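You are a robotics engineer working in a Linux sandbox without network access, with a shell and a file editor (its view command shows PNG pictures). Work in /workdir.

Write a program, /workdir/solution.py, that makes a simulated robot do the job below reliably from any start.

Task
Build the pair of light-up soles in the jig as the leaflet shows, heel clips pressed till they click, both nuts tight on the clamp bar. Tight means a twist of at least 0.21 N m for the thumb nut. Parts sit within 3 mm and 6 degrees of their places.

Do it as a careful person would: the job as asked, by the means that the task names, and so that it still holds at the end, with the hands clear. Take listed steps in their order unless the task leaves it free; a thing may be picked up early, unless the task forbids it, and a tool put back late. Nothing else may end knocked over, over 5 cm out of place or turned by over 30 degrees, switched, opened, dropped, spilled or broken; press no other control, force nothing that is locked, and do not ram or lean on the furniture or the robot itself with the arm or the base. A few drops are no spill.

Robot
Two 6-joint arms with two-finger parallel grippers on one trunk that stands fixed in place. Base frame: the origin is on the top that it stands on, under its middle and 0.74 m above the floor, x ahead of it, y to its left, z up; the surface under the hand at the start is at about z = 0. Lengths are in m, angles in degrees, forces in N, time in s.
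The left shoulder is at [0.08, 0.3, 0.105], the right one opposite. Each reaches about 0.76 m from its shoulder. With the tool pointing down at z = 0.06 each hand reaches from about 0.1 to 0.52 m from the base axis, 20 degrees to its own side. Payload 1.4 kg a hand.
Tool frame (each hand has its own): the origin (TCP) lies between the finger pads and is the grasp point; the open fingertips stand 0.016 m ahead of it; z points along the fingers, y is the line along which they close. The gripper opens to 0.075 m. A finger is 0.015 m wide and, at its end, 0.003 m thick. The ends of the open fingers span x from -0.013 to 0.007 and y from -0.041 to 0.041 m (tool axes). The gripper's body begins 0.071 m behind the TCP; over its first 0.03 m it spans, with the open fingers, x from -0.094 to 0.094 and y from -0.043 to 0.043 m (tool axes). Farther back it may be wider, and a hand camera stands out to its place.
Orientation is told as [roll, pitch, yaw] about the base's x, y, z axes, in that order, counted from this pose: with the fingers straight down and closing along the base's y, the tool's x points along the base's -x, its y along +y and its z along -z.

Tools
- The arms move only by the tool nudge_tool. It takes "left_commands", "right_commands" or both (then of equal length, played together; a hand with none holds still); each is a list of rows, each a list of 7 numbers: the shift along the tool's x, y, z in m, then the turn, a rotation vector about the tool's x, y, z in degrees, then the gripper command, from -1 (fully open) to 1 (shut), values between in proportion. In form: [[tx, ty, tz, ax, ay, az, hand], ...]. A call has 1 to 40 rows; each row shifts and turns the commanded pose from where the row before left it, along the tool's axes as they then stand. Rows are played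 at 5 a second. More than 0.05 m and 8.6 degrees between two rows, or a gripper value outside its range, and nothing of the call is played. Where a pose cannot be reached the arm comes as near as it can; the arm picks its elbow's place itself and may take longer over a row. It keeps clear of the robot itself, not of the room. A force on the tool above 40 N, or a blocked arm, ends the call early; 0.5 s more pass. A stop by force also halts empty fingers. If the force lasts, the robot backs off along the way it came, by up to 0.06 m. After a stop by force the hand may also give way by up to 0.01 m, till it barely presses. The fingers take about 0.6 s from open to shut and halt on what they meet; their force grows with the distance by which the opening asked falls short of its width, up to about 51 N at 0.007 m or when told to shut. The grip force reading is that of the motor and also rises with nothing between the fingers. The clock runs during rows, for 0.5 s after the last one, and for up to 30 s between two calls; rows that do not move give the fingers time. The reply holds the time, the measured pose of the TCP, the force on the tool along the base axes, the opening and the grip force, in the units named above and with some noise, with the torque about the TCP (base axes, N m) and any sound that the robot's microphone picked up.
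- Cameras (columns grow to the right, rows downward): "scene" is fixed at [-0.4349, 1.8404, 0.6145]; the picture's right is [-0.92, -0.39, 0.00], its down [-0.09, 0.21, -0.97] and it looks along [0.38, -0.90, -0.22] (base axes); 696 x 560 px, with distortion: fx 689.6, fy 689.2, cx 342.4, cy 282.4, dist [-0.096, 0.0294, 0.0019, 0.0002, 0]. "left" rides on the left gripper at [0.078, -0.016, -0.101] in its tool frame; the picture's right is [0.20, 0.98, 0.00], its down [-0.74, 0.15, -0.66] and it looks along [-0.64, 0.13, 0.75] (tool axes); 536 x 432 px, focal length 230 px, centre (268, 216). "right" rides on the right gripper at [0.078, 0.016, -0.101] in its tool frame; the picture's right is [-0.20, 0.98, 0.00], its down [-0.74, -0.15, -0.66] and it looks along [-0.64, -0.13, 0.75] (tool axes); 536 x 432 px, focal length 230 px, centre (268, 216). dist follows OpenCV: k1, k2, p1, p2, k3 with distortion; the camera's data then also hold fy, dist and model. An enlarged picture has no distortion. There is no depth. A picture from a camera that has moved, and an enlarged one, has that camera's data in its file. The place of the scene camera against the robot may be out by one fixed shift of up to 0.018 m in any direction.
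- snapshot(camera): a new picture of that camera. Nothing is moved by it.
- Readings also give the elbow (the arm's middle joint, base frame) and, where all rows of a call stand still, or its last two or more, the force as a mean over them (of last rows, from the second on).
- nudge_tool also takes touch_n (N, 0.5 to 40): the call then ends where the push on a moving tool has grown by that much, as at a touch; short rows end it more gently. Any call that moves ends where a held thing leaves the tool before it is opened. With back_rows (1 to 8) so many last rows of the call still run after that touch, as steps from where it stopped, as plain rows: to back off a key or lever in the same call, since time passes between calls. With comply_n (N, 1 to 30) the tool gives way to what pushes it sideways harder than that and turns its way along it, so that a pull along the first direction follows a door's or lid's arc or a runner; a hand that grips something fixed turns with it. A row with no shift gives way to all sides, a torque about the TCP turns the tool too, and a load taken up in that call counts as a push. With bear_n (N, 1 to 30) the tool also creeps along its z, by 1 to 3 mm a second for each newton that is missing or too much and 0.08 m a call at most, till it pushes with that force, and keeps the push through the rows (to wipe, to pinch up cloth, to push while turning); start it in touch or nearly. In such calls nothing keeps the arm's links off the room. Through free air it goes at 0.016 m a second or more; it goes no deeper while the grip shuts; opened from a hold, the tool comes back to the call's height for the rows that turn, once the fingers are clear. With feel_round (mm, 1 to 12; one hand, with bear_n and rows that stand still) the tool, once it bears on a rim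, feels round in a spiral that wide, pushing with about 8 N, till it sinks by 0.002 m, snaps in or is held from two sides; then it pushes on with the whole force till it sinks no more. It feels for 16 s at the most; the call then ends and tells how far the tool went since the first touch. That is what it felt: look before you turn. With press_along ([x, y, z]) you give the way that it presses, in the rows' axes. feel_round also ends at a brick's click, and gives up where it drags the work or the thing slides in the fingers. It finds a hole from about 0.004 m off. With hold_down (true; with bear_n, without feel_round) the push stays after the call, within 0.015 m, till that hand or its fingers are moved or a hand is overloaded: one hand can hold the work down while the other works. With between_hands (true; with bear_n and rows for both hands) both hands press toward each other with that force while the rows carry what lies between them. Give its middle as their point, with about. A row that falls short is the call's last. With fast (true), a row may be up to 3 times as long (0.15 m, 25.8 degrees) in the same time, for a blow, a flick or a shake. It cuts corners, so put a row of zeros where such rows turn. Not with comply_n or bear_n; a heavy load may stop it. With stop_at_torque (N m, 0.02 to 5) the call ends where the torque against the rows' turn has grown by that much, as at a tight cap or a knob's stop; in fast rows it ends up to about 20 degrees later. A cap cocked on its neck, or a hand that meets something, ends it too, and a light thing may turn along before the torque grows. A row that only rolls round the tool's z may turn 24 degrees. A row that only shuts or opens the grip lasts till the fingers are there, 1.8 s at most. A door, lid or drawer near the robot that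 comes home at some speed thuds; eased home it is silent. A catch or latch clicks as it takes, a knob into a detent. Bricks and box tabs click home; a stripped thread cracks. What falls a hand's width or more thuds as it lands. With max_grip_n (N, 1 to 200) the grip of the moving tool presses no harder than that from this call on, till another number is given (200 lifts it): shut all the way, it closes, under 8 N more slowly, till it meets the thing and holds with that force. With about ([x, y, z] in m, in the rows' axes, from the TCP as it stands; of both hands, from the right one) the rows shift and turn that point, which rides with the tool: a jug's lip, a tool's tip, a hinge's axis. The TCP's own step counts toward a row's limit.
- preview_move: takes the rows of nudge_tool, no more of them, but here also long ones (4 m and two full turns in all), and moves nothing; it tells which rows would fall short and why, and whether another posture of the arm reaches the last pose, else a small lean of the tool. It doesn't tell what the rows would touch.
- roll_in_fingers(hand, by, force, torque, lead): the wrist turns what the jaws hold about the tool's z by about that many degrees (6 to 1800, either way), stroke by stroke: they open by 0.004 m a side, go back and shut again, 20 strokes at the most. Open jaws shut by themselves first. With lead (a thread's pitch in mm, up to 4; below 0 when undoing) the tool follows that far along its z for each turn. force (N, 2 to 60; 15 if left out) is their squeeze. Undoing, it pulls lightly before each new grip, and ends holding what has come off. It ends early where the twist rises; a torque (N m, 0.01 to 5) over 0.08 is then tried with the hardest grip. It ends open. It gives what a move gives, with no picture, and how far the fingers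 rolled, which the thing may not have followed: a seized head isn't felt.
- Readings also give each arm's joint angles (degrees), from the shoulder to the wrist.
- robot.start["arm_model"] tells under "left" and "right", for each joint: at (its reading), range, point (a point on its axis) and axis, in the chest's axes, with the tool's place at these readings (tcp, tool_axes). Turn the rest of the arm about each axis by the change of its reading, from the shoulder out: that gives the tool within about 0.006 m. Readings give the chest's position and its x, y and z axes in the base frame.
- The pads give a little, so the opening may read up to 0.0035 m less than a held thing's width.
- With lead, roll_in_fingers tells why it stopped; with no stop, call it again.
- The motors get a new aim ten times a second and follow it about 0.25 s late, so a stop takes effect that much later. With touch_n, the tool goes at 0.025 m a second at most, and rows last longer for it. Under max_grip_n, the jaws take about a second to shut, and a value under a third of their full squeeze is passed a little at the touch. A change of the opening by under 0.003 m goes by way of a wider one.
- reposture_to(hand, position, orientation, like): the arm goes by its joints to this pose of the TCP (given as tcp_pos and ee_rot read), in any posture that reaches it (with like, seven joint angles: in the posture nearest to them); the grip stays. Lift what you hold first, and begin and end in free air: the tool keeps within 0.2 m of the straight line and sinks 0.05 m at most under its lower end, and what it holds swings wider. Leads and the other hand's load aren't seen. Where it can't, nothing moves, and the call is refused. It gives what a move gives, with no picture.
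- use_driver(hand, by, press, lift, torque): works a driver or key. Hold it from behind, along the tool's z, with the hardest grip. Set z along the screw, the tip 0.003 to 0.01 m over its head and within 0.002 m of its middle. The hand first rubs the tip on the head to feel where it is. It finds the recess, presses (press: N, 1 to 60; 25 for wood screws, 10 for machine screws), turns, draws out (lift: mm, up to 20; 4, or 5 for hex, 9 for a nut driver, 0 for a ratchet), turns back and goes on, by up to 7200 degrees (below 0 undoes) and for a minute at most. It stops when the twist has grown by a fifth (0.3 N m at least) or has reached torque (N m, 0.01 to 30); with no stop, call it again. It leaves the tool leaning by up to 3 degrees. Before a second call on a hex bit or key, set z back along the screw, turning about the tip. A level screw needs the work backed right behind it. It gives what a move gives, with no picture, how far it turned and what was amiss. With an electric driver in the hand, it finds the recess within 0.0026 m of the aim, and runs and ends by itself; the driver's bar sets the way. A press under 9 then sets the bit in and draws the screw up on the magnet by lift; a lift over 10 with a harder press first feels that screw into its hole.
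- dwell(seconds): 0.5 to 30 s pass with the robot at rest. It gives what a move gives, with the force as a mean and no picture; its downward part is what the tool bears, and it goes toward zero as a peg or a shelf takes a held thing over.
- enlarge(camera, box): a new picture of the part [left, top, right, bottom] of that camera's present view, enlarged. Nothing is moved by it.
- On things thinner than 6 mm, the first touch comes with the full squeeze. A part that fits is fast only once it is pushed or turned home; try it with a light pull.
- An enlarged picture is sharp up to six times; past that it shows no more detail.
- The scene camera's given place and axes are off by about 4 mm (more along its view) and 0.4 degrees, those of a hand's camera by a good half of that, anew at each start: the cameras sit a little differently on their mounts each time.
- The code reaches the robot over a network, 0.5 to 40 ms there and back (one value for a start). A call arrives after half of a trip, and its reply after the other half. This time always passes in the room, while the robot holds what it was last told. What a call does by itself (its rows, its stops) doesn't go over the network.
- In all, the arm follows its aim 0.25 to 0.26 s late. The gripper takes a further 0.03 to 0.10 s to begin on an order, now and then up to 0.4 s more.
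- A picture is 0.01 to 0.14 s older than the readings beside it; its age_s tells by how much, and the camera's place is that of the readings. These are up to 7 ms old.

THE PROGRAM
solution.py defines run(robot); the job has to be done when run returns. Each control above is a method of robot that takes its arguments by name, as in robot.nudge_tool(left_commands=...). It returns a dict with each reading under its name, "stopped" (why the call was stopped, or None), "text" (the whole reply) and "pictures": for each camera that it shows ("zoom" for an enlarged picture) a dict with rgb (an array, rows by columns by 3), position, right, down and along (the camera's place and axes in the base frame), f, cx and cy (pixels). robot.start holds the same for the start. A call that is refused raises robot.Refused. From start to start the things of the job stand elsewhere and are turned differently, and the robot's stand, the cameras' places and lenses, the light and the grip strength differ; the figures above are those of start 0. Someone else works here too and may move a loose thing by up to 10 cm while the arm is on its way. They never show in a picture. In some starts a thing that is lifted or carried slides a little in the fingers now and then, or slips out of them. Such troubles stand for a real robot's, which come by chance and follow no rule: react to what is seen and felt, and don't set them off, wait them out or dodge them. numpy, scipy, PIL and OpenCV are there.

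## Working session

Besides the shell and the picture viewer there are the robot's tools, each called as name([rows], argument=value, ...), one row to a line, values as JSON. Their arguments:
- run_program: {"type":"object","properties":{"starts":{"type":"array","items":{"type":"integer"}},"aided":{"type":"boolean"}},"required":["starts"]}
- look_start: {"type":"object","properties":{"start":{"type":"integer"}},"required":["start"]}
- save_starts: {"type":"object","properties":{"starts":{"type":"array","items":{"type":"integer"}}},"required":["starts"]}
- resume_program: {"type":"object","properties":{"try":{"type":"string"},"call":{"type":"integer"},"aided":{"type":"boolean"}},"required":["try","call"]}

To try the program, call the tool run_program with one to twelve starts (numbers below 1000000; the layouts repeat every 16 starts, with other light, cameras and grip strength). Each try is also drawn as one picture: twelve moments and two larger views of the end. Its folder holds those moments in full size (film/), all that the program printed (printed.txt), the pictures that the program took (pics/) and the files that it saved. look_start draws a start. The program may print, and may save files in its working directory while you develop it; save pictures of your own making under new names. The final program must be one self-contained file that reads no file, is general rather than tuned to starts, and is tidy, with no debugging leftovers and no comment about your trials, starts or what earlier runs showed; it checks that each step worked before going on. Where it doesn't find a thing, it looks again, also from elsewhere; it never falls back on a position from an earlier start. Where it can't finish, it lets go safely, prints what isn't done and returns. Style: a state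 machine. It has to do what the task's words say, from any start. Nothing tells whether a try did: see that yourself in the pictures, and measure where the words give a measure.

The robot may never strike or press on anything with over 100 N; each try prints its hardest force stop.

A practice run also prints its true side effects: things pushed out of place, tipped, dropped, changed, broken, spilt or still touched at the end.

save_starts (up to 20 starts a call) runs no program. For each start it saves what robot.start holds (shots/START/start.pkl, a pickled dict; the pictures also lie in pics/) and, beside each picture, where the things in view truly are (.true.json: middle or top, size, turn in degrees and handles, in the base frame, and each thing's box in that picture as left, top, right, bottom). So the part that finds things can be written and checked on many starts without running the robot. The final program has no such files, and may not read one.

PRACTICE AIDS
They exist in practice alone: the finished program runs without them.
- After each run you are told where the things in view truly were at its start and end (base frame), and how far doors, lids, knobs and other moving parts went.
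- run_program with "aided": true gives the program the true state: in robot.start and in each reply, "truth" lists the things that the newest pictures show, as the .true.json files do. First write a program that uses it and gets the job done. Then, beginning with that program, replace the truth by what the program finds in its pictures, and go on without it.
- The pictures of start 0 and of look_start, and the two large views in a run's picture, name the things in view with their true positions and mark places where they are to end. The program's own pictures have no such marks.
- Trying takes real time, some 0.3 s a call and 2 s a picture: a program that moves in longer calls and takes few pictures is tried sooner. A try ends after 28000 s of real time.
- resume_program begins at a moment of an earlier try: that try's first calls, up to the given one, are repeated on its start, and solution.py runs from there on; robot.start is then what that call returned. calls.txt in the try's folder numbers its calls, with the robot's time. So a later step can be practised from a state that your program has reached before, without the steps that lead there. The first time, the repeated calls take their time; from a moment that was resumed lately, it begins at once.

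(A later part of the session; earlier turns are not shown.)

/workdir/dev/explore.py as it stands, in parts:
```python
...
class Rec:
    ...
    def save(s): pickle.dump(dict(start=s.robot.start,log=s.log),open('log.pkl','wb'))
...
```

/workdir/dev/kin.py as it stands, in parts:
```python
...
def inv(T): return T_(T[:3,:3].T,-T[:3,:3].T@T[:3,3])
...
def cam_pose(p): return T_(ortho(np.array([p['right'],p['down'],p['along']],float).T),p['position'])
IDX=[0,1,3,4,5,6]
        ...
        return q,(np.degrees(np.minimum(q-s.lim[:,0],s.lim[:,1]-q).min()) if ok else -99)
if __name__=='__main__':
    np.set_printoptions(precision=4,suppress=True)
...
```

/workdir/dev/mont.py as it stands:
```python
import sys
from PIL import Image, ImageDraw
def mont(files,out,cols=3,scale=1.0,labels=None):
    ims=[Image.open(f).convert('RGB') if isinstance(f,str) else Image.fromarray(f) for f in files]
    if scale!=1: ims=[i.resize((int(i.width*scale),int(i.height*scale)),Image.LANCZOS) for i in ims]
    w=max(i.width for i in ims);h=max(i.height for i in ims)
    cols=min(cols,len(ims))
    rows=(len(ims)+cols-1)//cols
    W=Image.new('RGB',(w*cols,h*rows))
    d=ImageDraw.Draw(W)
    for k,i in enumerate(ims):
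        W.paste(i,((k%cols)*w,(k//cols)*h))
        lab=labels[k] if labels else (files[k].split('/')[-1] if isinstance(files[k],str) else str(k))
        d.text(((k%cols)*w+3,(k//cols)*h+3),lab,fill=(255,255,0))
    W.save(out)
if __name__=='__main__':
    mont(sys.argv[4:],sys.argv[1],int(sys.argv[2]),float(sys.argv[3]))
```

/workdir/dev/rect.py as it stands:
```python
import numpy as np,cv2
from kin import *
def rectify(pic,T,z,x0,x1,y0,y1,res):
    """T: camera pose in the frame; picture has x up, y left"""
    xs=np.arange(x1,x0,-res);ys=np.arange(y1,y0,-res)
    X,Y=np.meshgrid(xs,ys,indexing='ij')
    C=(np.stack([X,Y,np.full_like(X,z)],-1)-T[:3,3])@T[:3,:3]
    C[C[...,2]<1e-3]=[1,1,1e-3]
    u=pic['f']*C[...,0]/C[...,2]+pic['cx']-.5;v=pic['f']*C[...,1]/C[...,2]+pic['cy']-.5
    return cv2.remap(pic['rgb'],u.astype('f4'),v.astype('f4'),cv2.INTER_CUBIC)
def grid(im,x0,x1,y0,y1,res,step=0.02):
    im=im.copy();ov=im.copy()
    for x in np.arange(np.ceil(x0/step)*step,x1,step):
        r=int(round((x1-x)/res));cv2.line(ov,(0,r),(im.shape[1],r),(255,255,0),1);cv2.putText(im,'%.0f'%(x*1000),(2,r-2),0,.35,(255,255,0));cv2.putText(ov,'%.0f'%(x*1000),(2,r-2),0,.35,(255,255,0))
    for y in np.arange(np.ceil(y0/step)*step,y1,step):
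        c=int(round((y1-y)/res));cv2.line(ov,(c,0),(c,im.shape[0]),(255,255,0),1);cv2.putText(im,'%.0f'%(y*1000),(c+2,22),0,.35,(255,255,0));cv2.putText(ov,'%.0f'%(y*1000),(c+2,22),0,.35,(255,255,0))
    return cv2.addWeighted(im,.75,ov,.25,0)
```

View /workdir/tmp/a.png

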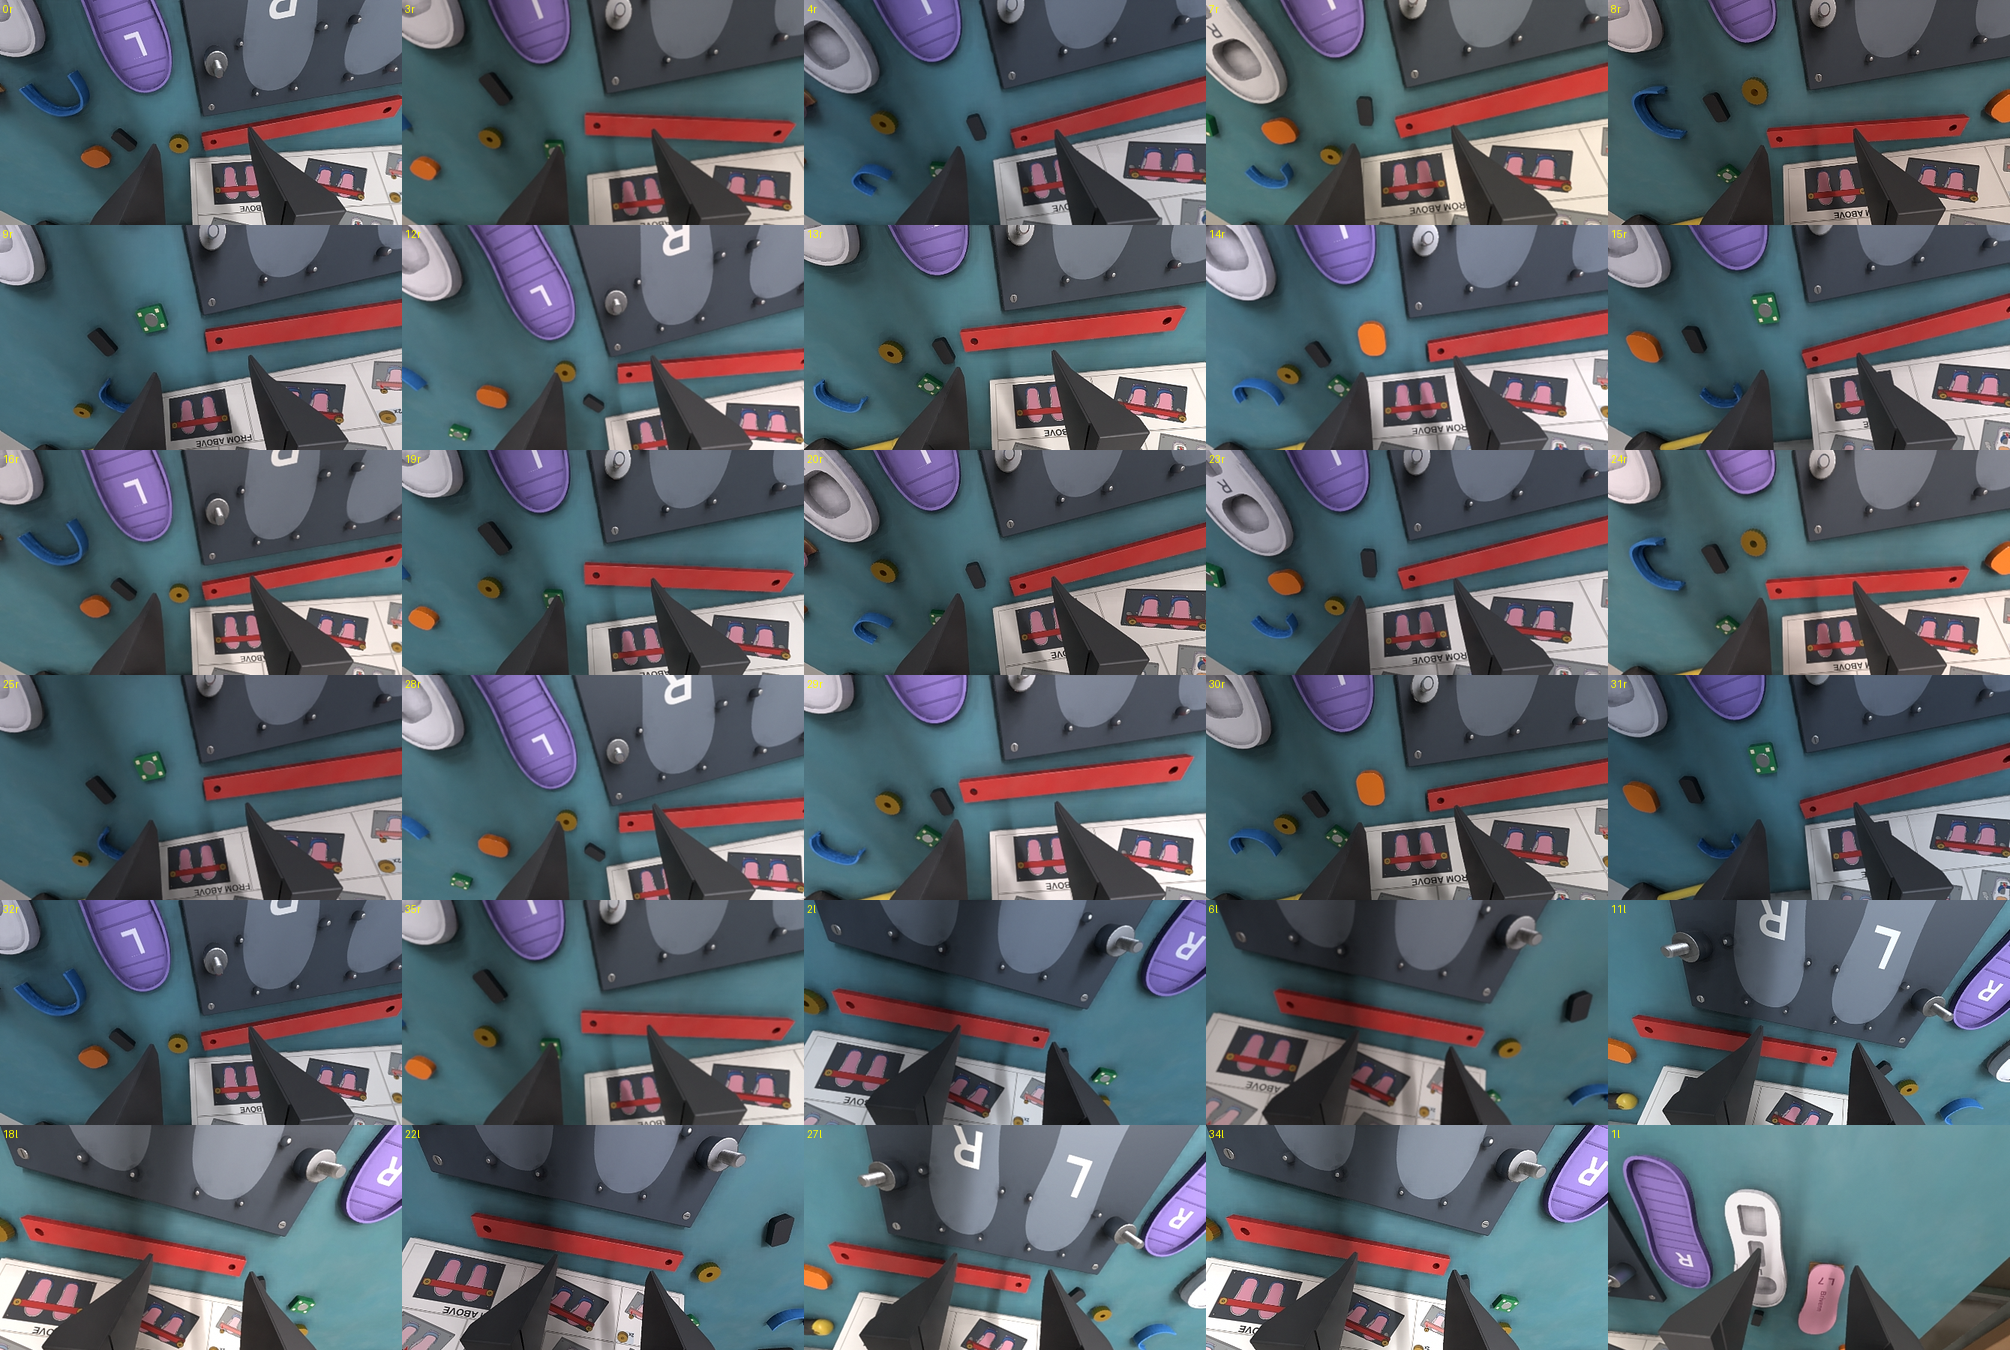

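```bash
cd /workdir; cat > dev/colstat.py <<'E'
import numpy as np,cv2,pickle
from PIL import Image
def logc(rgb):
    l=np.log(rgb.astype('f4')+6);return np.stack([l[...,0]-l[...,1],l[...,2]-l[...,1]],-1)
def mode(rgb):
    c=logc(cv2.GaussianBlur(rgb,(0,0),1)).reshape(-1,2);m=np.array([-.45,.08])
    for r in(.25,.2,.12,.08,.06):
        s=np.linalg.norm(c-m,axis=1)<r;m=np.median(c[s],0)
    return m,np.median(rgb.reshape(-1,3)[s],0)
H=np.zeros((700,1000));C=np.zeros((700,1000,3))
ms=[]
for s in range(36):
    for h in('left','right'):
        rgb=np.array(Image.open(f'shots/{s}/pics/000_{h}.png').convert('RGB'))
        m,col=mode(rgb);ms.append(np.r_[m,col])
        sm=cv2.GaussianBlur(rgb,(0,0),.8)
        g=cv2.morphologyEx(sm,cv2.MORPH_GRADIENT,np.ones((3,3))).max(-1)<14
        g[200:]=0
        c=(logc(sm)-m+[-.45,.08])[g]
        i=np.clip((350-c[:,1]*250).astype(int),0,699);j=np.clip((c[:,0]*250+500).astype(int),0,999)
        np.add.at(H,(i,j),1);np.add.at(C,(i,j),sm[g])
ms=np.array(ms);print(ms.mean(0),ms.std(0),ms.min(0),ms.max(0))
im=(C/np.maximum(H,1)[...,None]*np.clip(np.log(H+1)/2,0,1.3)[...,None]).clip(0,255).astype('u1')
for k in np.arange(-2,2,.25):
    cv2.line(im,(int(k*250+500),0),(int(k*250+500),8),(255,255,0));cv2.putText(im,'%.2f'%k,(int(k*250+490),20),0,.35,(255,255,0))
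    cv2.line(im,(0,int(350-k*250)),(8,int(350-k*250)),(255,255,0));cv2.putText(im,'%.2f'%k,(10,int(353-k*250)),0,.35,(255,255,0))
Image.fromarray(im).resize((1500,1050)).save('tmp/a.png')
E
python3 dev/colstat.py
```

```text
[-3.79172153e-01  8.34825105e-02  8.01250000e+01  1.20722222e+02
  1.31527778e+02] [ 0.03097326  0.02467286 15.05908502 22.11034337 23.29280541] [-4.78490353e-01  1.69491768e-02  4.90000000e+01  8.10000000e+01
  8.70000000e+01] [-3.12598228e-01  1.52016163e-01  1.10000000e+02  1.64000000e+02
  1.76000000e+02]
```

View /workdir/tmp/a.png

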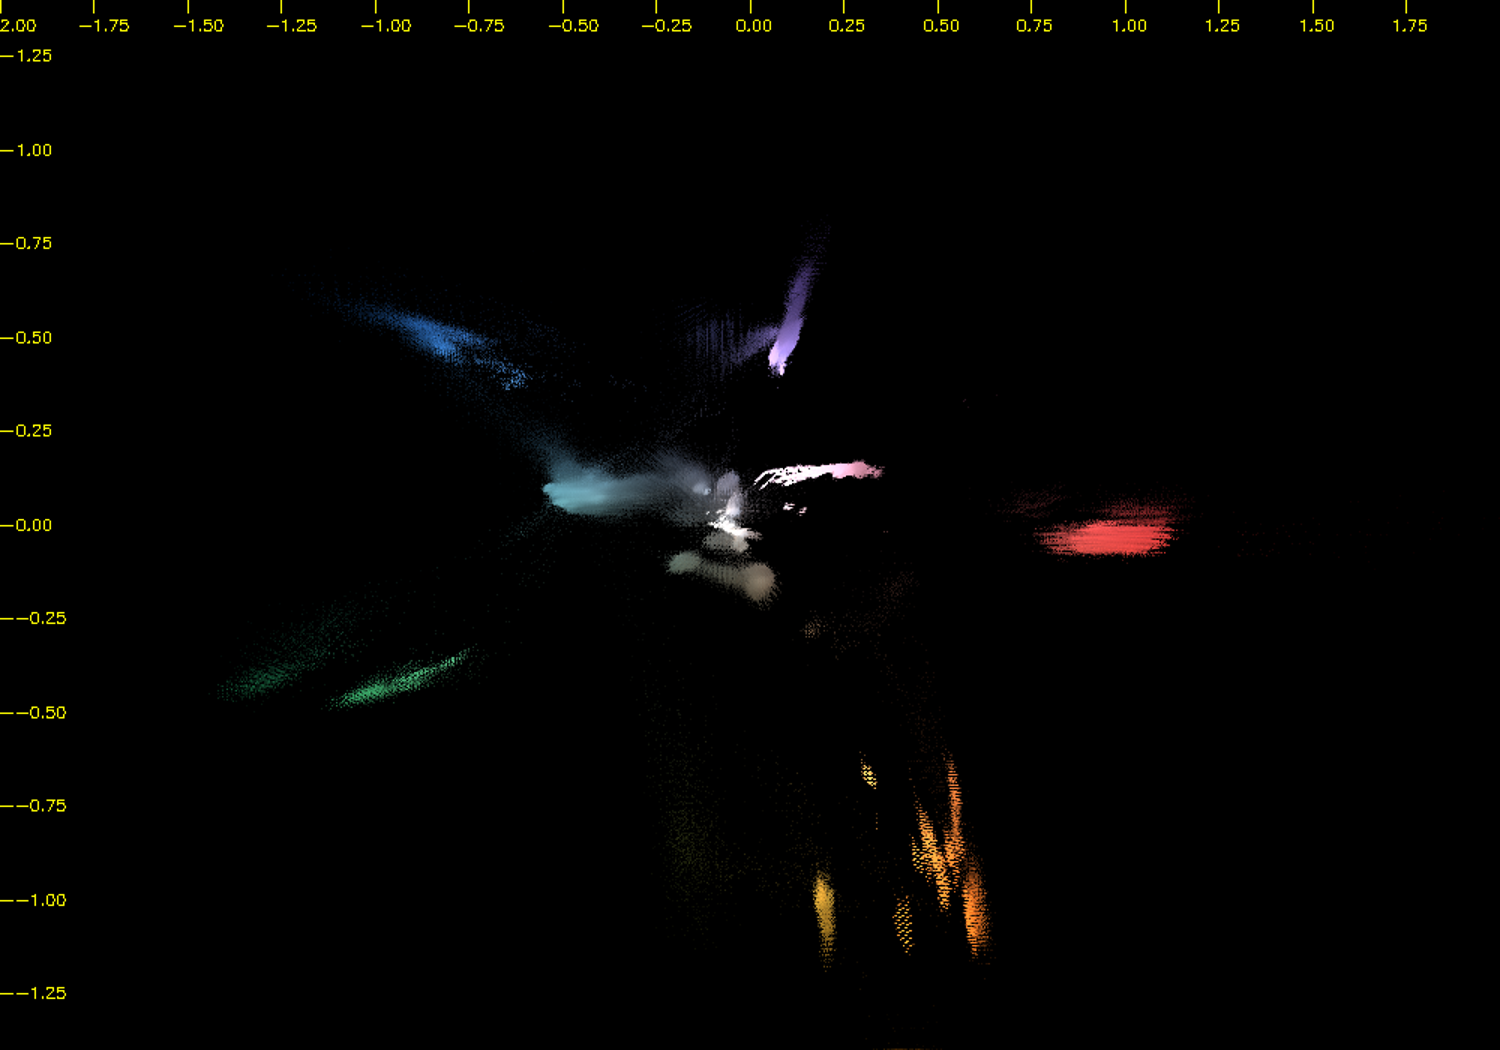

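```bash
mkdir -p /workdir/src; cd /workdir; cat > src/a_geom.py <<'E'
"""Builds a pair of light-up soles in the jig, in the order that the leaflet shows.

The hand cameras do the measuring: the edges of known shapes are fitted to the pictures. That
tells where a loose part lies, how it sits in the fingers and where the hand truly is over the
jig. A state machine takes each part from the bench to its place and checks every step.
"""
import cv2
import numpy as np
from scipy.interpolate import CubicSpline
from scipy.spatial.transform import Rotation

MM = 0.001
DEG = np.pi / 180
HANDS = ("left", "right")
UP = np.array([0.0, 0.0, 1.0])
TOOL_DOWN = np.diag([-1.0, 1.0, -1.0])


# ------------------------------------------------------------------------------------ geometry

def turn(vector):
    return Rotation.from_rotvec(vector).as_matrix()


def turn_vector(matrix):
    return Rotation.from_matrix(matrix[:3, :3]).as_rotvec()


def pose(rotation=None, position=(0, 0, 0)):
    result = np.eye(4)
    if rotation is not None:
        result[:3, :3] = rotation
    result[:3, 3] = position
    return result


def flat_pose(x, y, z=0.0, yaw=0.0):
    return pose(turn([0, 0, yaw]), (x, y, z))


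def inverse(frame):
    return pose(frame[:3, :3].T, -frame[:3, :3].T @ frame[:3, 3])


def apply(frame, points):
    return np.asarray(points) @ frame[:3, :3].T + frame[:3, 3]


def shifted(frame, offset):
    return pose(frame[:3, :3], frame[:3, 3] + offset)


def yaw_of(frame):
    return np.arctan2(frame[1, 0], frame[0, 0])


def tilt_of(frame):
    return np.arccos(np.clip(abs(frame[2, 2]), 0, 1))


def wrap(angle, period=2 * np.pi):
    return (angle + period / 2) % period - period / 2


def unit(vectors):
    return vectors / np.maximum(np.linalg.norm(vectors, axis=-1, keepdims=True), 1e-12)


def nearest_rotation(matrix):
    left, _, right = np.linalg.svd(np.asarray(matrix, float))
    return left @ right


def difference(start, end):
    """Shift and turn, along the common axes, that lead from one pose to another."""
    return np.r_[end[:3, 3] - start[:3, 3], turn_vector(end[:3, :3] @ start[:3, :3].T)]


def moved(frame, step):
    return pose(turn(step[3:]) @ frame[:3, :3], frame[:3, 3] + step[:3])


def smooth_loop(points, count):
    points = np.vstack([points, points[:1]]).astype(float)
    length = np.r_[0, np.cumsum(np.linalg.norm(np.diff(points, axis=0), axis=1))]
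    return CubicSpline(length, points, bc_type="periodic")(np.arange(count) * length[-1] / count)


def inset(loop, distance):
    """Moves an anticlockwise loop inward."""
    along = unit(np.roll(loop, -1, 0) - np.roll(loop, 1, 0))
    return loop + np.c_[-along[:, 1], along[:, 0]] * np.reshape(distance, (-1, 1))


def rounded_box(length, width, radius, centre=(0, 0), steps=6):
    corners = []
    for quarter, (sx, sy) in enumerate([(1, 1), (-1, 1), (-1, -1), (1, -1)]):
        angle = (quarter + np.linspace(0, 1, steps + 1)) * np.pi / 2
        middle = [sx * (length / 2 - radius), sy * (width / 2 - radius)]
        corners.append(middle + radius * np.c_[np.cos(angle), np.sin(angle)])
    return np.vstack(corners) + centre


def circle(diameter, centre=(0, 0), steps=24):
    angle = np.arange(steps) * 2 * np.pi / steps
    return diameter / 2 * np.c_[np.cos(angle), np.sin(angle)] + centre


def mirrored(loop, sign):
    return loop if sign > 0 else (loop * [1, -1])[::-1]
E
cat > src/b_vision.py <<'E'


# -------------------------------------------------------------------------------------- shapes

TOP, FOOT, LIGHT_PAINT, DARK_PAINT = range(4)
COLOURS = ("bench", "slate", "lilac", "white", "green", "black", "orange", "blue", "pink", "red",
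           "gold", "steel")


class Solid:
    """Height maps of the top and the underside of a body, for testing lines of sight."""
    CELL = 0.5

    def __init__(self, layers):
        points = np.vstack([loop for loop, _, _ in layers])
        self.low = np.r_[points.min(0) - 1, min(layer[1] for layer in layers)]
        self.high = np.r_[points.max(0) + 1, max(layer[2] for layer in layers)]
        size = np.ceil((self.high - self.low)[:2] / self.CELL).astype(int) + 1
        self.bottom = np.full(size[::-1], 1.0, np.float32)
        self.top = np.zeros(size[::-1], np.float32)
        for loop, bottom, top in layers:
            corners = [np.round((loop - self.low[:2]) / self.CELL * 16).astype(np.int32)]
            cv2.fillPoly(self.bottom, corners, float(bottom), shift=4)
            cv2.fillPoly(self.top, corners, float(top), shift=4)
        empty = cv2.dilate((self.top <= self.bottom).astype(np.uint8), np.ones((3, 3))) > 0
        self.top = cv2.erode(self.top, np.ones((3, 3)))
        self.top[empty] = -1

    def contains(self, points):
        cell = np.round((points[..., :2] - self.low[:2]) / self.CELL).astype(int)
        col = np.clip(cell[..., 0], 0, self.top.shape[1] - 1)
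        row = np.clip(cell[..., 1], 0, self.top.shape[0] - 1)
        return (points[..., 2] > self.bottom[row, col]) & (points[..., 2] < self.top[row, col])

    def hides(self, points, eye):
        ray = eye - points
        ray[np.abs(ray) < 1e-6] = 1e-6
        first, second = (self.low - points) / ray, (self.high - points) / ray
        enter = np.maximum(np.minimum(first, second).max(1), 0.5 / np.linalg.norm(ray, axis=1))
        leave = np.minimum(np.maximum(first, second).min(1), 1)
        hit = enter < leave
        along = enter[hit, None] + (leave - enter)[hit, None] * np.linspace(0.01, 0.99, 28)
        hit[hit] = self.contains(points[hit, None] + along[..., None] * ray[hit, None]).any(1)
        return hit


class Shape:
    """A body as a camera sees it: points along its edges. It is described in millimetres.

    Each row of `edges` holds a point, the tangent, the direction into the face of known colour,
    the kind of edge, the colour and the length of edge that the point stands for.
    """

    def __init__(self, colour, spacing=2.0):
        self.colour, self.spacing = colour, spacing
        self.edges = np.zeros((0, 12))
        self.walls, self.solids, self.layers = [], [], []

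    def edge(self, loop, z, kind=TOP, colour=None, closed=True):
        """Adds a level edge; its face lies to the left of the way in which it runs."""
        ends = np.vstack([loop, loop[:1]]) if closed else np.asarray(loop)
        length = np.r_[0, np.cumsum(np.linalg.norm(np.diff(ends, axis=0), axis=1))]
        count = self.sample_count(length[-1])
        at = (np.arange(count) + 0.5) * length[-1] / count

        def point(offset):
            return np.c_[np.interp(at + offset, length, ends[:, 0]),
                         np.interp(at + offset, length, ends[:, 1])]

        tangent = np.c_[unit(point(0.3) - point(-0.3)), np.zeros(count)]
        inward = np.tile(UP, (count, 1)) if kind == FOOT else np.cross(UP, tangent)
        tags = [kind, COLOURS.index(colour or self.colour), length[-1] / count]
        rows = np.c_[point(0), np.full(count, z), tangent, inward, np.tile(tags, (count, 1))]
        self.edges = np.vstack([self.edges, rows])

    def sample_count(self, length):
        return max(3, int(round(length / self.spacing)))

    def wall(self, loop, bottom, top, colour=None, closed=True):
        """Adds an upright wall, whose outline depends on where it is seen from."""
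        self.walls.append((loop, bottom, top, COLOURS.index(colour or self.colour), closed))

    def block(self, loop, bottom, top):
        self.edge(loop, top)
        self.edge(loop, bottom, FOOT)
        self.wall(loop, bottom, top)

    def solid(self, *layers):
        """Adds matter from layers (loop, underside, top), later ones drawn over earlier ones."""
        self.layers += layers
        self.solids.append(Solid(layers))

    def edges_seen_from(self, eye):
        edges = self.edges
        outward = np.cross(edges[:, 3:6], UP)
        facing = np.sum(outward * unit(eye - edges[:, :3]), 1)
        rows = [edges[np.where(edges[:, 9] == FOOT, facing > 0.12, eye[2] > edges[:, 2])]]
        for loop, bottom, top, colour, closed in self.walls:
            along = unit(np.roll(loop, -1, 0) - loop)
            front = np.sum(np.c_[along[:, 1], -along[:, 0]] * (eye[:2] - loop), 1) > 0
            for i in np.flatnonzero(front != np.roll(front, 1)):
                before = along[i - 1]
                convex = before[0] * along[i, 1] - before[1] * along[i, 0] > 0
                if convex and (closed or 0 < i < len(loop) - 1):
                    inward = along[i] if front[i] else -before
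                    inward = unit(inward + 0.5 * np.array([-along[i, 1], along[i, 0]]))
                    count = max(2, int((top - bottom) / self.spacing))
                    heights = bottom + (top - bottom) * np.linspace(0.15, 0.85, count)
                    rows.append([[*loop[i], z, *UP, *inward, 0, FOOT, colour, self.spacing]
                                 for z in heights])
        return np.vstack(rows)


# -------------------------------------------------------------------------------------- vision

BENCH_CHROMA = np.array([-0.38, 0.08])


def ramp(values, low, high):
    return np.clip((values - low) / (high - low), 0, 1)


def chroma(rgb):
    logs = np.log(np.maximum(rgb, 0) + 6.0)
    return logs[..., 0] - logs[..., 1], logs[..., 2] - logs[..., 1]


def bench_colour(rgb):
    """The colour of the bench top in a picture; None if too little of it shows."""
    pixels = cv2.blur(rgb, (3, 3))[::3, ::3].reshape(-1, 3).astype(np.float32)
    tints = np.stack(chroma(pixels), 1)
    centre = BENCH_CHROMA
    for radius in (0.16, 0.12, 0.09, 0.07):
        near = np.linalg.norm(tints - centre, axis=1) < radius
        if near.sum() < 400:
            return None
        centre = np.median(tints[near], 0)
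    return np.median(pixels[near], 0)


def likeness(colour, rgb, bench):
    """How much pixels look like the named colour (0 to 1), given the colour of the bench."""
    cast = np.array(chroma(bench)) - BENCH_CHROMA
    red, blue = chroma(rgb)
    red, blue = red - cast[0], blue - cast[1]
    light = rgb[..., 1] / bench[1]
    grey = (ramp(red, -0.27, -0.19) * ramp(red, 0.16, 0.08)
            * ramp(blue, 0.30, 0.22) * ramp(blue, -0.25, -0.12))
    if colour == "bench":
        return (ramp(red, -0.2, -0.28) * ramp(red, -0.75, -0.6)
                * ramp(blue, -0.12, -0.03) * ramp(blue, 0.3, 0.2))
    if colour == "slate":
        return grey * ramp(light, 1.3, 1.0)
    if colour == "white":
        return grey * ramp(light, 0.45, 0.8)
    if colour == "black":
        return ramp(light, 0.7, 0.5) * np.maximum(grey, ramp(light, 0.3, 0.2))
    if colour == "steel":
        return ramp(red, -0.3, -0.2) * ramp(red, 0.35, 0.2) * ramp(blue, -0.4, -0.2)
    if colour == "lilac":
        return ramp(blue, 0.16, 0.3) * ramp(red, -0.25, -0.1)
    if colour == "green":
        return ramp(blue, -0.08, -0.2) * ramp(red, -0.3, -0.45)
    if colour == "blue":
        return ramp(blue, 0.2, 0.32) * ramp(red, -0.25, -0.42)
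    if colour == "pink":
        return (ramp(red, 0.04, 0.13) * ramp(red, 0.75, 0.6)
                * ramp(blue, -0.08, 0.02) * ramp(blue - red, 0.2, 0.1))
    if colour == "red":
        return ramp(red, 0.4, 0.6) * ramp(blue, -0.45, -0.3)
    if colour == "orange":
        return ramp(blue, -0.3, -0.5) * ramp(red, 0.33, 0.43)
    return ramp(blue, -0.25, -0.5) * ramp(red, 0.48, 0.38) * ramp(red, -0.45, -0.3)


class Picture:
    """A camera's picture; `free` marks the pixels that the gripper does not cover."""

    def __init__(self, shot, bench):
        self.rgb = shot["rgb"].astype(np.float32)
        self.focal = shot["f"]
        self.centre = np.array([shot["cx"], shot["cy"]]) - 0.5
        self.size = np.array(self.rgb.shape[1::-1])
        self.bench = bench
        self.free = np.ones(self.rgb.shape[:2], np.uint8)

    def project(self, points):
        return self.focal * points[..., :2] / np.maximum(points[..., 2:], 1e-3) + self.centre

    def rays(self, pixels):
        flat = (np.asarray(pixels, float) - self.centre) / self.focal
        return np.concatenate([flat, np.ones_like(flat[..., :1])], -1)

    def shows(self, pixels, margin=2):
        inside = ((pixels > margin) & (pixels < self.size - 1 - margin)).all(-1)
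        cell = np.clip(pixels.round(), 0, self.size - 1).astype(int)
        return inside & (self.free[cell[..., 1], cell[..., 0]] > 0)

    def sample(self, pixels):
        return cv2.remap(self.rgb, pixels.astype(np.float32), None, cv2.INTER_LINEAR,
                         borderMode=cv2.BORDER_REPLICATE)

    def cover(self, points, margin):
        hull = cv2.convexHull(self.project(points).round().clip(-9000, 9000).astype(np.int32))
        cv2.fillConvexPoly(self.free, hull, 0)
        cv2.polylines(self.free, [hull], True, 0, max(1, int(2 * margin * self.focal)))

    def match_edges(self, edges, reach):
        """Looks across each edge for the step in colour that belongs to it.

        Gives the pixel that was found, the direction of the search and the strength of the find.
        """
        pixel = self.project(edges[:, :3])
        along = unit(self.project(edges[:, :3] + 1e-4 * edges[:, 3:6]) - pixel)
        across = np.c_[along[:, 1], -along[:, 0]]
        inward = self.project(edges[:, :3] + 1e-4 * edges[:, 6:9]) - pixel
        across *= -np.sign(np.sum(across * inward, 1) + 1e-12)[:, None]
        limit = np.clip(reach * self.focal / edges[:, 2], 1.6, 28)
        span = int(np.ceil(limit.max())) + 3
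        offsets = np.arange(-span, span + 0.1, 0.5)
        line = pixel[:, None] + offsets[None, :, None] * across[:, None]
        rgb = sum(self.sample(line + side * along[:, None]) for side in (-1.2, 0, 1.2)) / 3
        inner, outer = rgb[:, :-6], rgb[:, 6:]
        slope = rgb[:, 4:-2] - rgb[:, 2:-4]
        steep = np.linalg.norm(slope, axis=2)
        darker = ramp((inner - outer).sum(2) / (inner.sum(2) + 30), 0.0, 0.05)
        score = np.zeros_like(steep)
        for colour in np.unique(edges[:, 10]).astype(int):
            rows = edges[:, 10] == colour
            like = likeness(COLOURS[colour], rgb[rows], self.bench)
            top = (edges[rows, 9] == TOP)[:, None]
            score[rows] = like[:, :-6] * (1 - like[:, 6:] * (1 - darker[rows] * top))
        light, dark = edges[:, 9] == LIGHT_PAINT, edges[:, 9] == DARK_PAINT
        score[light] = darker[light]
        score[dark] = ramp((outer - inner).sum(2) / (outer.sum(2) + 30), 0.0, 0.05)[dark]
        score *= steep / (steep + 12)
        peak = (steep >= np.roll(steep, 1, 1)) & (steep > np.roll(steep, -1, 1))
        offsets = offsets[3:-3]
        score *= peak & (np.abs(offsets) <= limit[:, None])
        score[:, [0, -1]] = 0
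        best = np.argmax(score * np.exp(-0.7 * (offsets / limit[:, None]) ** 2), 1)
        best = best.clip(1, len(offsets) - 2)
        rows = np.arange(len(edges))
        before, at, after = (steep[rows, best + k] for k in (-1, 0, 1))
        fine = np.clip(0.25 * (before - after) / np.minimum(before - 2 * at + after, -1e-6),
                       -0.25, 0.25)
        found = pixel + (offsets[best] + fine)[:, None] * across
        return found, across, score[rows, best] * self.shows(found)


def visible_edges(bodies, others):
    """The edge points of bodies (shape, pose in the camera) that nothing hides, in the camera."""
    rows = []
    for shape, frame in bodies:
        edges = shape.edges_seen_from(inverse(frame)[:3, 3] / MM)
        edges[:, :3] = apply(frame, edges[:, :3] * MM)
        edges[:, 3:6] = edges[:, 3:6] @ frame[:3, :3].T
        edges[:, 6:9] = edges[:, 6:9] @ frame[:3, :3].T
        rows.append(edges)
    edges = np.vstack(rows)
    edges = edges[(edges[:, 2] > 0.02) & (np.abs(edges[:, :2]).max(1) < 1.3 * edges[:, 2])]
    for shape, frame in list(bodies) + list(others):
        back = inverse(frame)
        for solid in shape.solids:
            edges = edges[~solid.hides(apply(back, edges[:, :3]) / MM, back[:3, 3] / MM)]
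    return edges


class Fit:
    """The outcome of `fit_edges`.

    `change` moves the bodies, in the camera's frame, to where they are seen; `step` is the same
    as shift and turn in the pivot's frame and `spread` its covariance. `seen` is the length of
    edge in view (mm) and `support` the part of it that was found where it belongs.
    """

    def __init__(self, pivot, step, spread, seen, support):
        self.change = pivot @ moved(np.eye(4), step) @ inverse(pivot)
        self.step, self.spread, self.seen, self.support = step, spread, seen, support


def fit_edges(pictures, bodies, pivot, doubt, reach, others=(), start=None):
    """Moves bodies, as one, till their edges lie on those in pictures taken from one place.

    `doubt` holds the six standard deviations of their pose in the frame `pivot`, `reach` is how
    far off their edges may be at first, and `others` are bodies that may hide them.
    """
    prior = np.diag(1 / np.square(doubt))
    step = np.zeros(6) if start is None else np.array(start, float)
    to_pivot, weight, seen, support = inverse(pivot), prior, 0.0, 0.0
    pictures = sorted(pictures, key=lambda picture: -picture.focal)
    reaches = [reach]
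    while reaches[-1] > 1.2 * MM:
        reaches.append(reaches[-1] * 0.62)
    for reach in reaches + [1.0 * MM]:
        change = pivot @ moved(np.eye(4), step) @ to_pivot
        edges = visible_edges([(shape, change @ frame) for shape, frame in bodies], others)
        matches, seen = [], 0.0
        for picture in pictures:
            mine = picture.shows(picture.project(edges[:, :3]), 4)
            if mine.any():
                found, across, strength = picture.match_edges(edges[mine], reach)
                matches.append(np.c_[
                    apply(to_pivot @ inverse(change), edges[mine, :3]), picture.rays(found)[:, :2],
                    across, strength, edges[mine, 11], np.full(mine.sum(), picture.focal)])
            edges = edges[~mine]
        if not matches:
            return Fit(pivot, step, np.linalg.inv(prior), 0.0, 0.0)
        matches = np.vstack(matches)
        local, ray, across = matches[:, :3], matches[:, 3:5], matches[:, 5:7]
        strength, length, focal = matches[:, 7:].T
        for _ in range(4):
            turned = local @ turn(step[3:]).T
            point = apply(pivot, turned + step[:3])
            flat = point[:, :2] / point[:, 2:]
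            miss = np.sum((ray - flat) * across, 1) * point[:, 2]
            normal = np.c_[across, -np.sum(across * flat, 1)] @ pivot[:3, :3]
            slopes = np.c_[normal, np.cross(turned, normal)]
            noise = np.hypot(0.2 * MM, 0.3 * point[:, 2] / focal)
            scale = np.maximum(1.5 * noise, 0.4 * reach)
            trust = ramp(strength, 0.08, 0.5) / (1 + (miss / scale) ** 2) ** 2
            weights = trust * length / 8 / np.maximum(noise, 0.25 * reach) ** 2
            weight = prior + slopes.T @ (slopes * weights[:, None])
            step = step + np.linalg.solve(weight, slopes.T @ (weights * miss) - prior @ step)
        seen = length.sum()
        support = length[(strength > 0.15) & (np.abs(miss) < 2.5 * noise)].sum() / seen
    return Fit(pivot, step, np.linalg.inv(weight), seen, support)
E
cat > dev/base.py <<'E'
import sys,pickle,os
sys.path.insert(0,'/workdir/dev')
for _f in sorted(os.listdir('/workdir/src')):
    if _f.endswith('.py') and _f[0] in os.environ.get('PARTS','abcdefghij'): exec(compile(open('/workdir/src/'+_f).read(),'/workdir/src/'+_f,'exec'))
from mont import mont
from kin import Arm as KArm, cam_pose, pose_of, IDX
np.set_printoptions(precision=3,suppress=True,linewidth=170)
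def loadlog(r): return pickle.load(open(f'/workdir/runs/{r}/log.pkl','rb'))
def draw(pic,bodies,others=(),scale=2,reach=1e-3,match=True):
    im=pic.rgb.copy();im[pic.free==0]*=0.6;im[pic.free==0,2]+=40
    im=cv2.resize(im.clip(0,255).astype('u1'),None,fx=scale,fy=scale,interpolation=cv2.INTER_CUBIC)
    e=visible_edges(bodies,others);p=pic.project(e[:,:3]);ok=pic.shows(p,4);e=e[ok];p=p[ok]
    if len(e)==0: return im
    f,a,s=pic.match_edges(e,reach)
    for q,ss in zip(p,s):
        c=tuple(int(round(v*16)) for v in (q+.5)*scale-.5)
        cv2.circle(im,c,14,(0,255,0) if ss>.15 else (255,0,0),-1,cv2.LINE_AA,4)
    return im
E
cat > dev/boot_jig.py <<'E'
from base import *
from rect import rectify
HW=[(-84,0),(-82,15),(-76,24),(-68,28),(-55,29.5),(-30,28.5),(-10,28),(10,31),(30,35),(45,36),(60,33),(72,26),(80,16),(84,0)]
ctrl=np.array([(x,-w) for x,w in HW]+[(x,w) for x,w in HW[-2:0:-1]],float)
SOLE0=smooth_loop(ctrl,44)
def jig0():
    s=Shape('slate',3)
    s.block(rounded_box(208,288,1,steps=2),0,10)
    for sg in(1,-1): s.edge(mirrored(smooth_loop(SOLE0,176),sg)+[0,55*sg],10,LIGHT_PAINT)
    return s
def coarse(pic,Tc,J):
    # Tc camera in base, J guess
    res=.002;B=(-.2,.2,-.24,.24)
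    sh=dict(rgb=pic.rgb,f=pic.focal,cx=pic.centre[0]+.5,cy=pic.centre[1]+.5)
    im=rectify(sh,inverse(J)@Tc,.01,*B,res)
    ok=rectify(dict(sh,rgb=pic.free.astype('f4')),inverse(J)@Tc,.01,*B,res)>.9
    g=im[...,1]/pic.bench[1];grey=likeness('steel',im,pic.bench)
    plate=grey*ok*ramp(g,1.5,1.2);med=np.median(g[plate>.5]);
    A=(plate-likeness('bench',im,pic.bench)*ok).astype('f4');Lg=((np.clip(np.log(g/med+1e-3),-.3,.3))*plate).astype('f4')
    best=None
    for yaw in np.radians(np.arange(-14,15,2)):
        t1=np.zeros((140,180),'f4');t2=t1.copy();R=turn([0,0,yaw])[:2,:2]
        def px(l): q=l@R.T/2;return [np.round(np.c_[90-q[:,1],70-q[:,0]]).astype('i4')]
        cv2.fillPoly(t1,px(rounded_box(238,318,1)),-1);cv2.fillPoly(t1,px(rounded_box(208,288,1)),1)
        cv2.fillPoly(t2,px(rounded_box(208,288,1)),-.5)
        for sg in(1,-1): cv2.fillPoly(t2,px(mirrored(SOLE0,sg)+[0,55*sg]),1)
        S=cv2.matchTemplate(A,t1,cv2.TM_CCORR)+3*cv2.matchTemplate(Lg,t2,cv2.TM_CCORR)
        _,v,_,l=cv2.minMaxLoc(S)
        if best is None or v>best[0]: best=(v,B[1]-(l[1]+70)*res,B[3]-(l[0]+90)*res,yaw)
    return J@flat_pose(best[1],best[2],0,best[3])
def crude_mask(pic,h):
    P={'left':[[(196,163),(206,165),(180,330),(60,285)],[(325,186),(335,186),(440,335),(312,335)],[(60,285),(440,335),(440,432),(90,432)]]}
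    P['right']=[[(536-x,y) for x,y in p] for p in P['left']]
    for p in P[h]:
        r=np.c_[(np.array(p)-[268,216])/230,np.ones(len(p))];pic.cover(r,.035)
if __name__=='__main__':
    out=[];ims=[];sh=jig0()
    for run,J in(('005_start4',(.28,-.15)),('005_start1',(.28,.25)),('005_start16',(.33,-.15))):
        D=loadlog(run);L=D['log']
        for i,e in enumerate(L):
            if e['tag']!='jig': continue
            b=bench_colour(e['pic']['rgb']);pics=[Picture(e['pic'],b)]
            k=i+1
            while k<len(L) and L[k]['tag']=='jigz': pics.append(Picture(L[k]['pic'],b));k+=1
            for p in pics: crude_mask(p,e['hand'])
            Tc=cam_pose(e['pic']);Jc=inverse(Tc)@coarse(pics[0],Tc,flat_pose(*J))
            f=fit_edges(pics,[(sh,Jc)],Jc,[.02,.02,.02,.06,.06,.06],.008)
            out.append(dict(run=run,i=i,e=e,pics=pics,T=f.change@Jc,sup=f.support,seen=f.seen))
            if len(out)%10==0: ims.append(draw(pics[0],[(sh,f.change@Jc)],scale=1))
    print(np.array([o['sup'] for o in out]).round(2))
    pickle.dump(out,open('/workdir/tmp/jig0.pkl','wb'));mont(ims,'/workdir/tmp/a.png',4,.95)
E
cd dev; time python3 boot_jig.py
```

```text
[0.05 0.08 0.06 0.13 0.08 0.06 0.09 0.09 0.1  0.05 0.09 0.07 0.06 0.11 0.06 0.07 0.07 0.08 0.08 0.1  0.08 0.07 0.05 0.09 0.1  0.11 0.13 0.08 0.09 0.09 0.1  0.05 0.04
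 0.13 0.1  0.09 0.05 0.12 0.14 0.12 0.09 0.11 0.1  0.09 0.13 0.14 0.09 0.05 0.08 0.11 0.12 0.08 0.08 0.07 0.1  0.1  0.1  0.09 0.04 0.07 0.07 0.11 0.1  0.09 0.1  0.13
 0.09 0.06 0.12 0.14 0.04 0.08 0.06 0.11 0.09 0.11 0.04 0.06 0.05 0.1  0.06 0.08 0.07 0.04 0.07 0.09 0.05 0.07 0.1  0.07 0.15 0.07 0.12 0.12 0.1  0.08 0.07 0.12 0.1
 0.06 0.13 0.13 0.12 0.09 0.07 0.09 0.08 0.13 0.14 0.14 0.09 0.06 0.15 0.1 ]/workdir/dev/boot_jig.py:19: RuntimeWarning: invalid value encountered in log
  A=(plate-likeness('bench',im,pic.bench)*ok).astype('f4');Lg=((np.clip(np.log(g/med+1e-3),-.3,.3))*plate).astype('f4')

real	0m24.161s
user	0m21.063s
sys	0m2.921s
```

View /workdir/tmp/a.png

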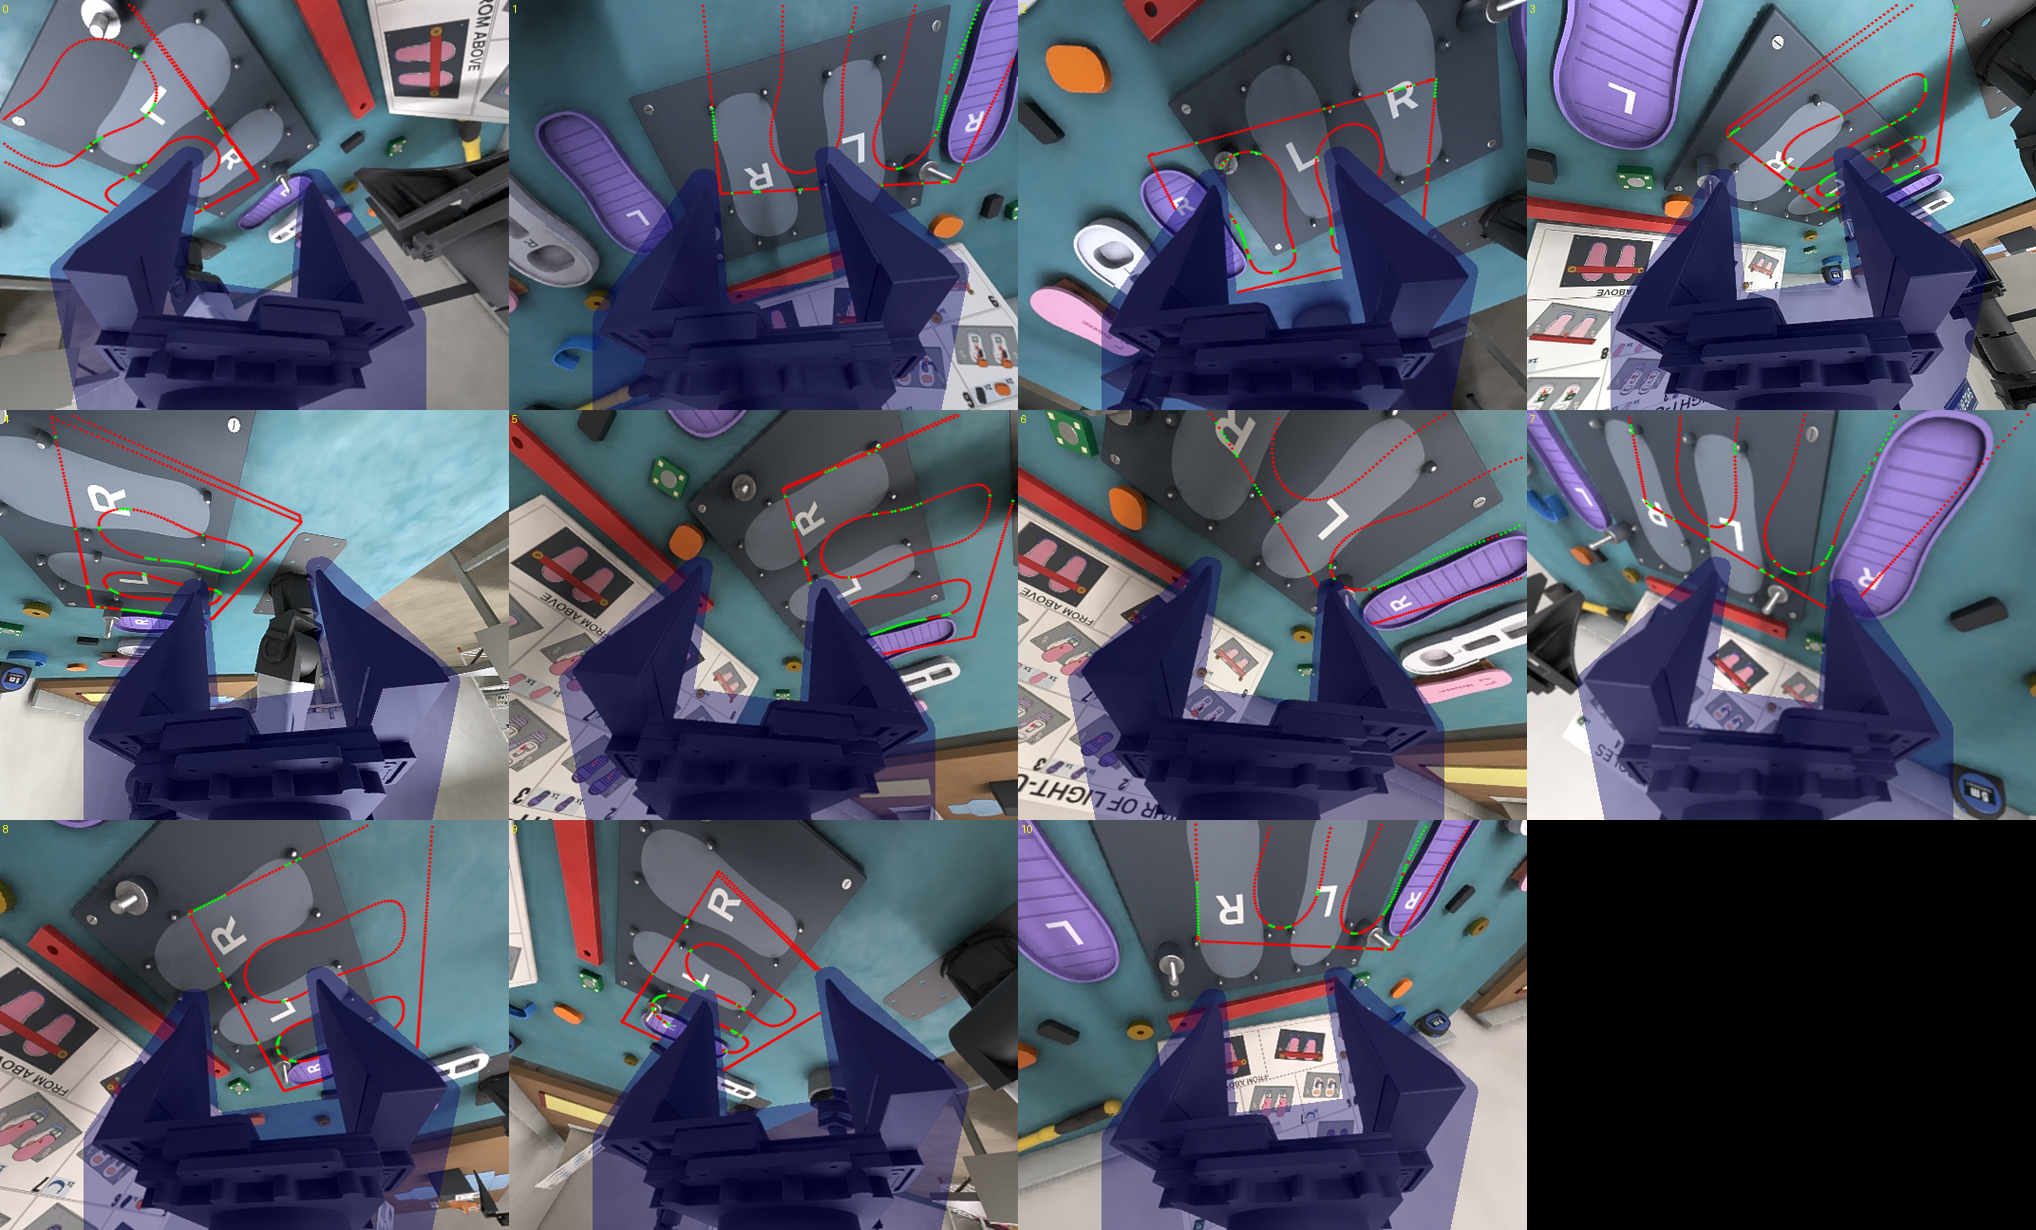

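```bash
cd /workdir/dev; sed -i 's/np.log(g\/med+1e-3)/np.log(np.maximum(g\/med,1e-2))/' boot_jig.py; sed -i "s/mont(ims,'\/workdir\/tmp\/a.png',4,.95)/mont([i[:300] for i in ims[:8]],'\/workdir\/tmp\/a.png',4,.95)/" boot_jig.py; time python3 boot_jig.py
```

```text
[0.82 0.72 0.78 0.69 0.76 0.71 0.77 0.71 0.76 0.67 0.75 0.68 0.68 0.64 0.57 0.71 0.71 0.6  0.72 0.7  0.65 0.67 0.73 0.6  0.63 0.64 0.64 0.71 0.66 0.67 0.69 0.8  0.62
 0.65 0.7  0.67 0.7  0.76 0.36 0.39 0.44 0.44 0.41 0.39 0.36 0.28 0.55 0.5  0.36 0.67 0.8  0.66 0.72 0.68 0.78 0.71 0.64 0.7  0.63 0.77 0.69 0.61 0.71 0.66 0.65 0.63
 0.66 0.68 0.71 0.72 0.63 0.7  0.59 0.68 0.67 0.73 0.57 0.73 0.74 0.32 0.64 0.63 0.63 0.33 0.33 0.21 0.66 0.5  0.69 0.69 0.61 0.8  0.64 0.73 0.69 0.71 0.71 0.4  0.62
 0.7  0.51 0.66 0.63 0.71 0.76 0.63 0.68 0.68 0.61 0.71 0.74 0.68 0.75 0.59]
real	0m22.371s
user	0m20.593s
sys	0m1.811s
```

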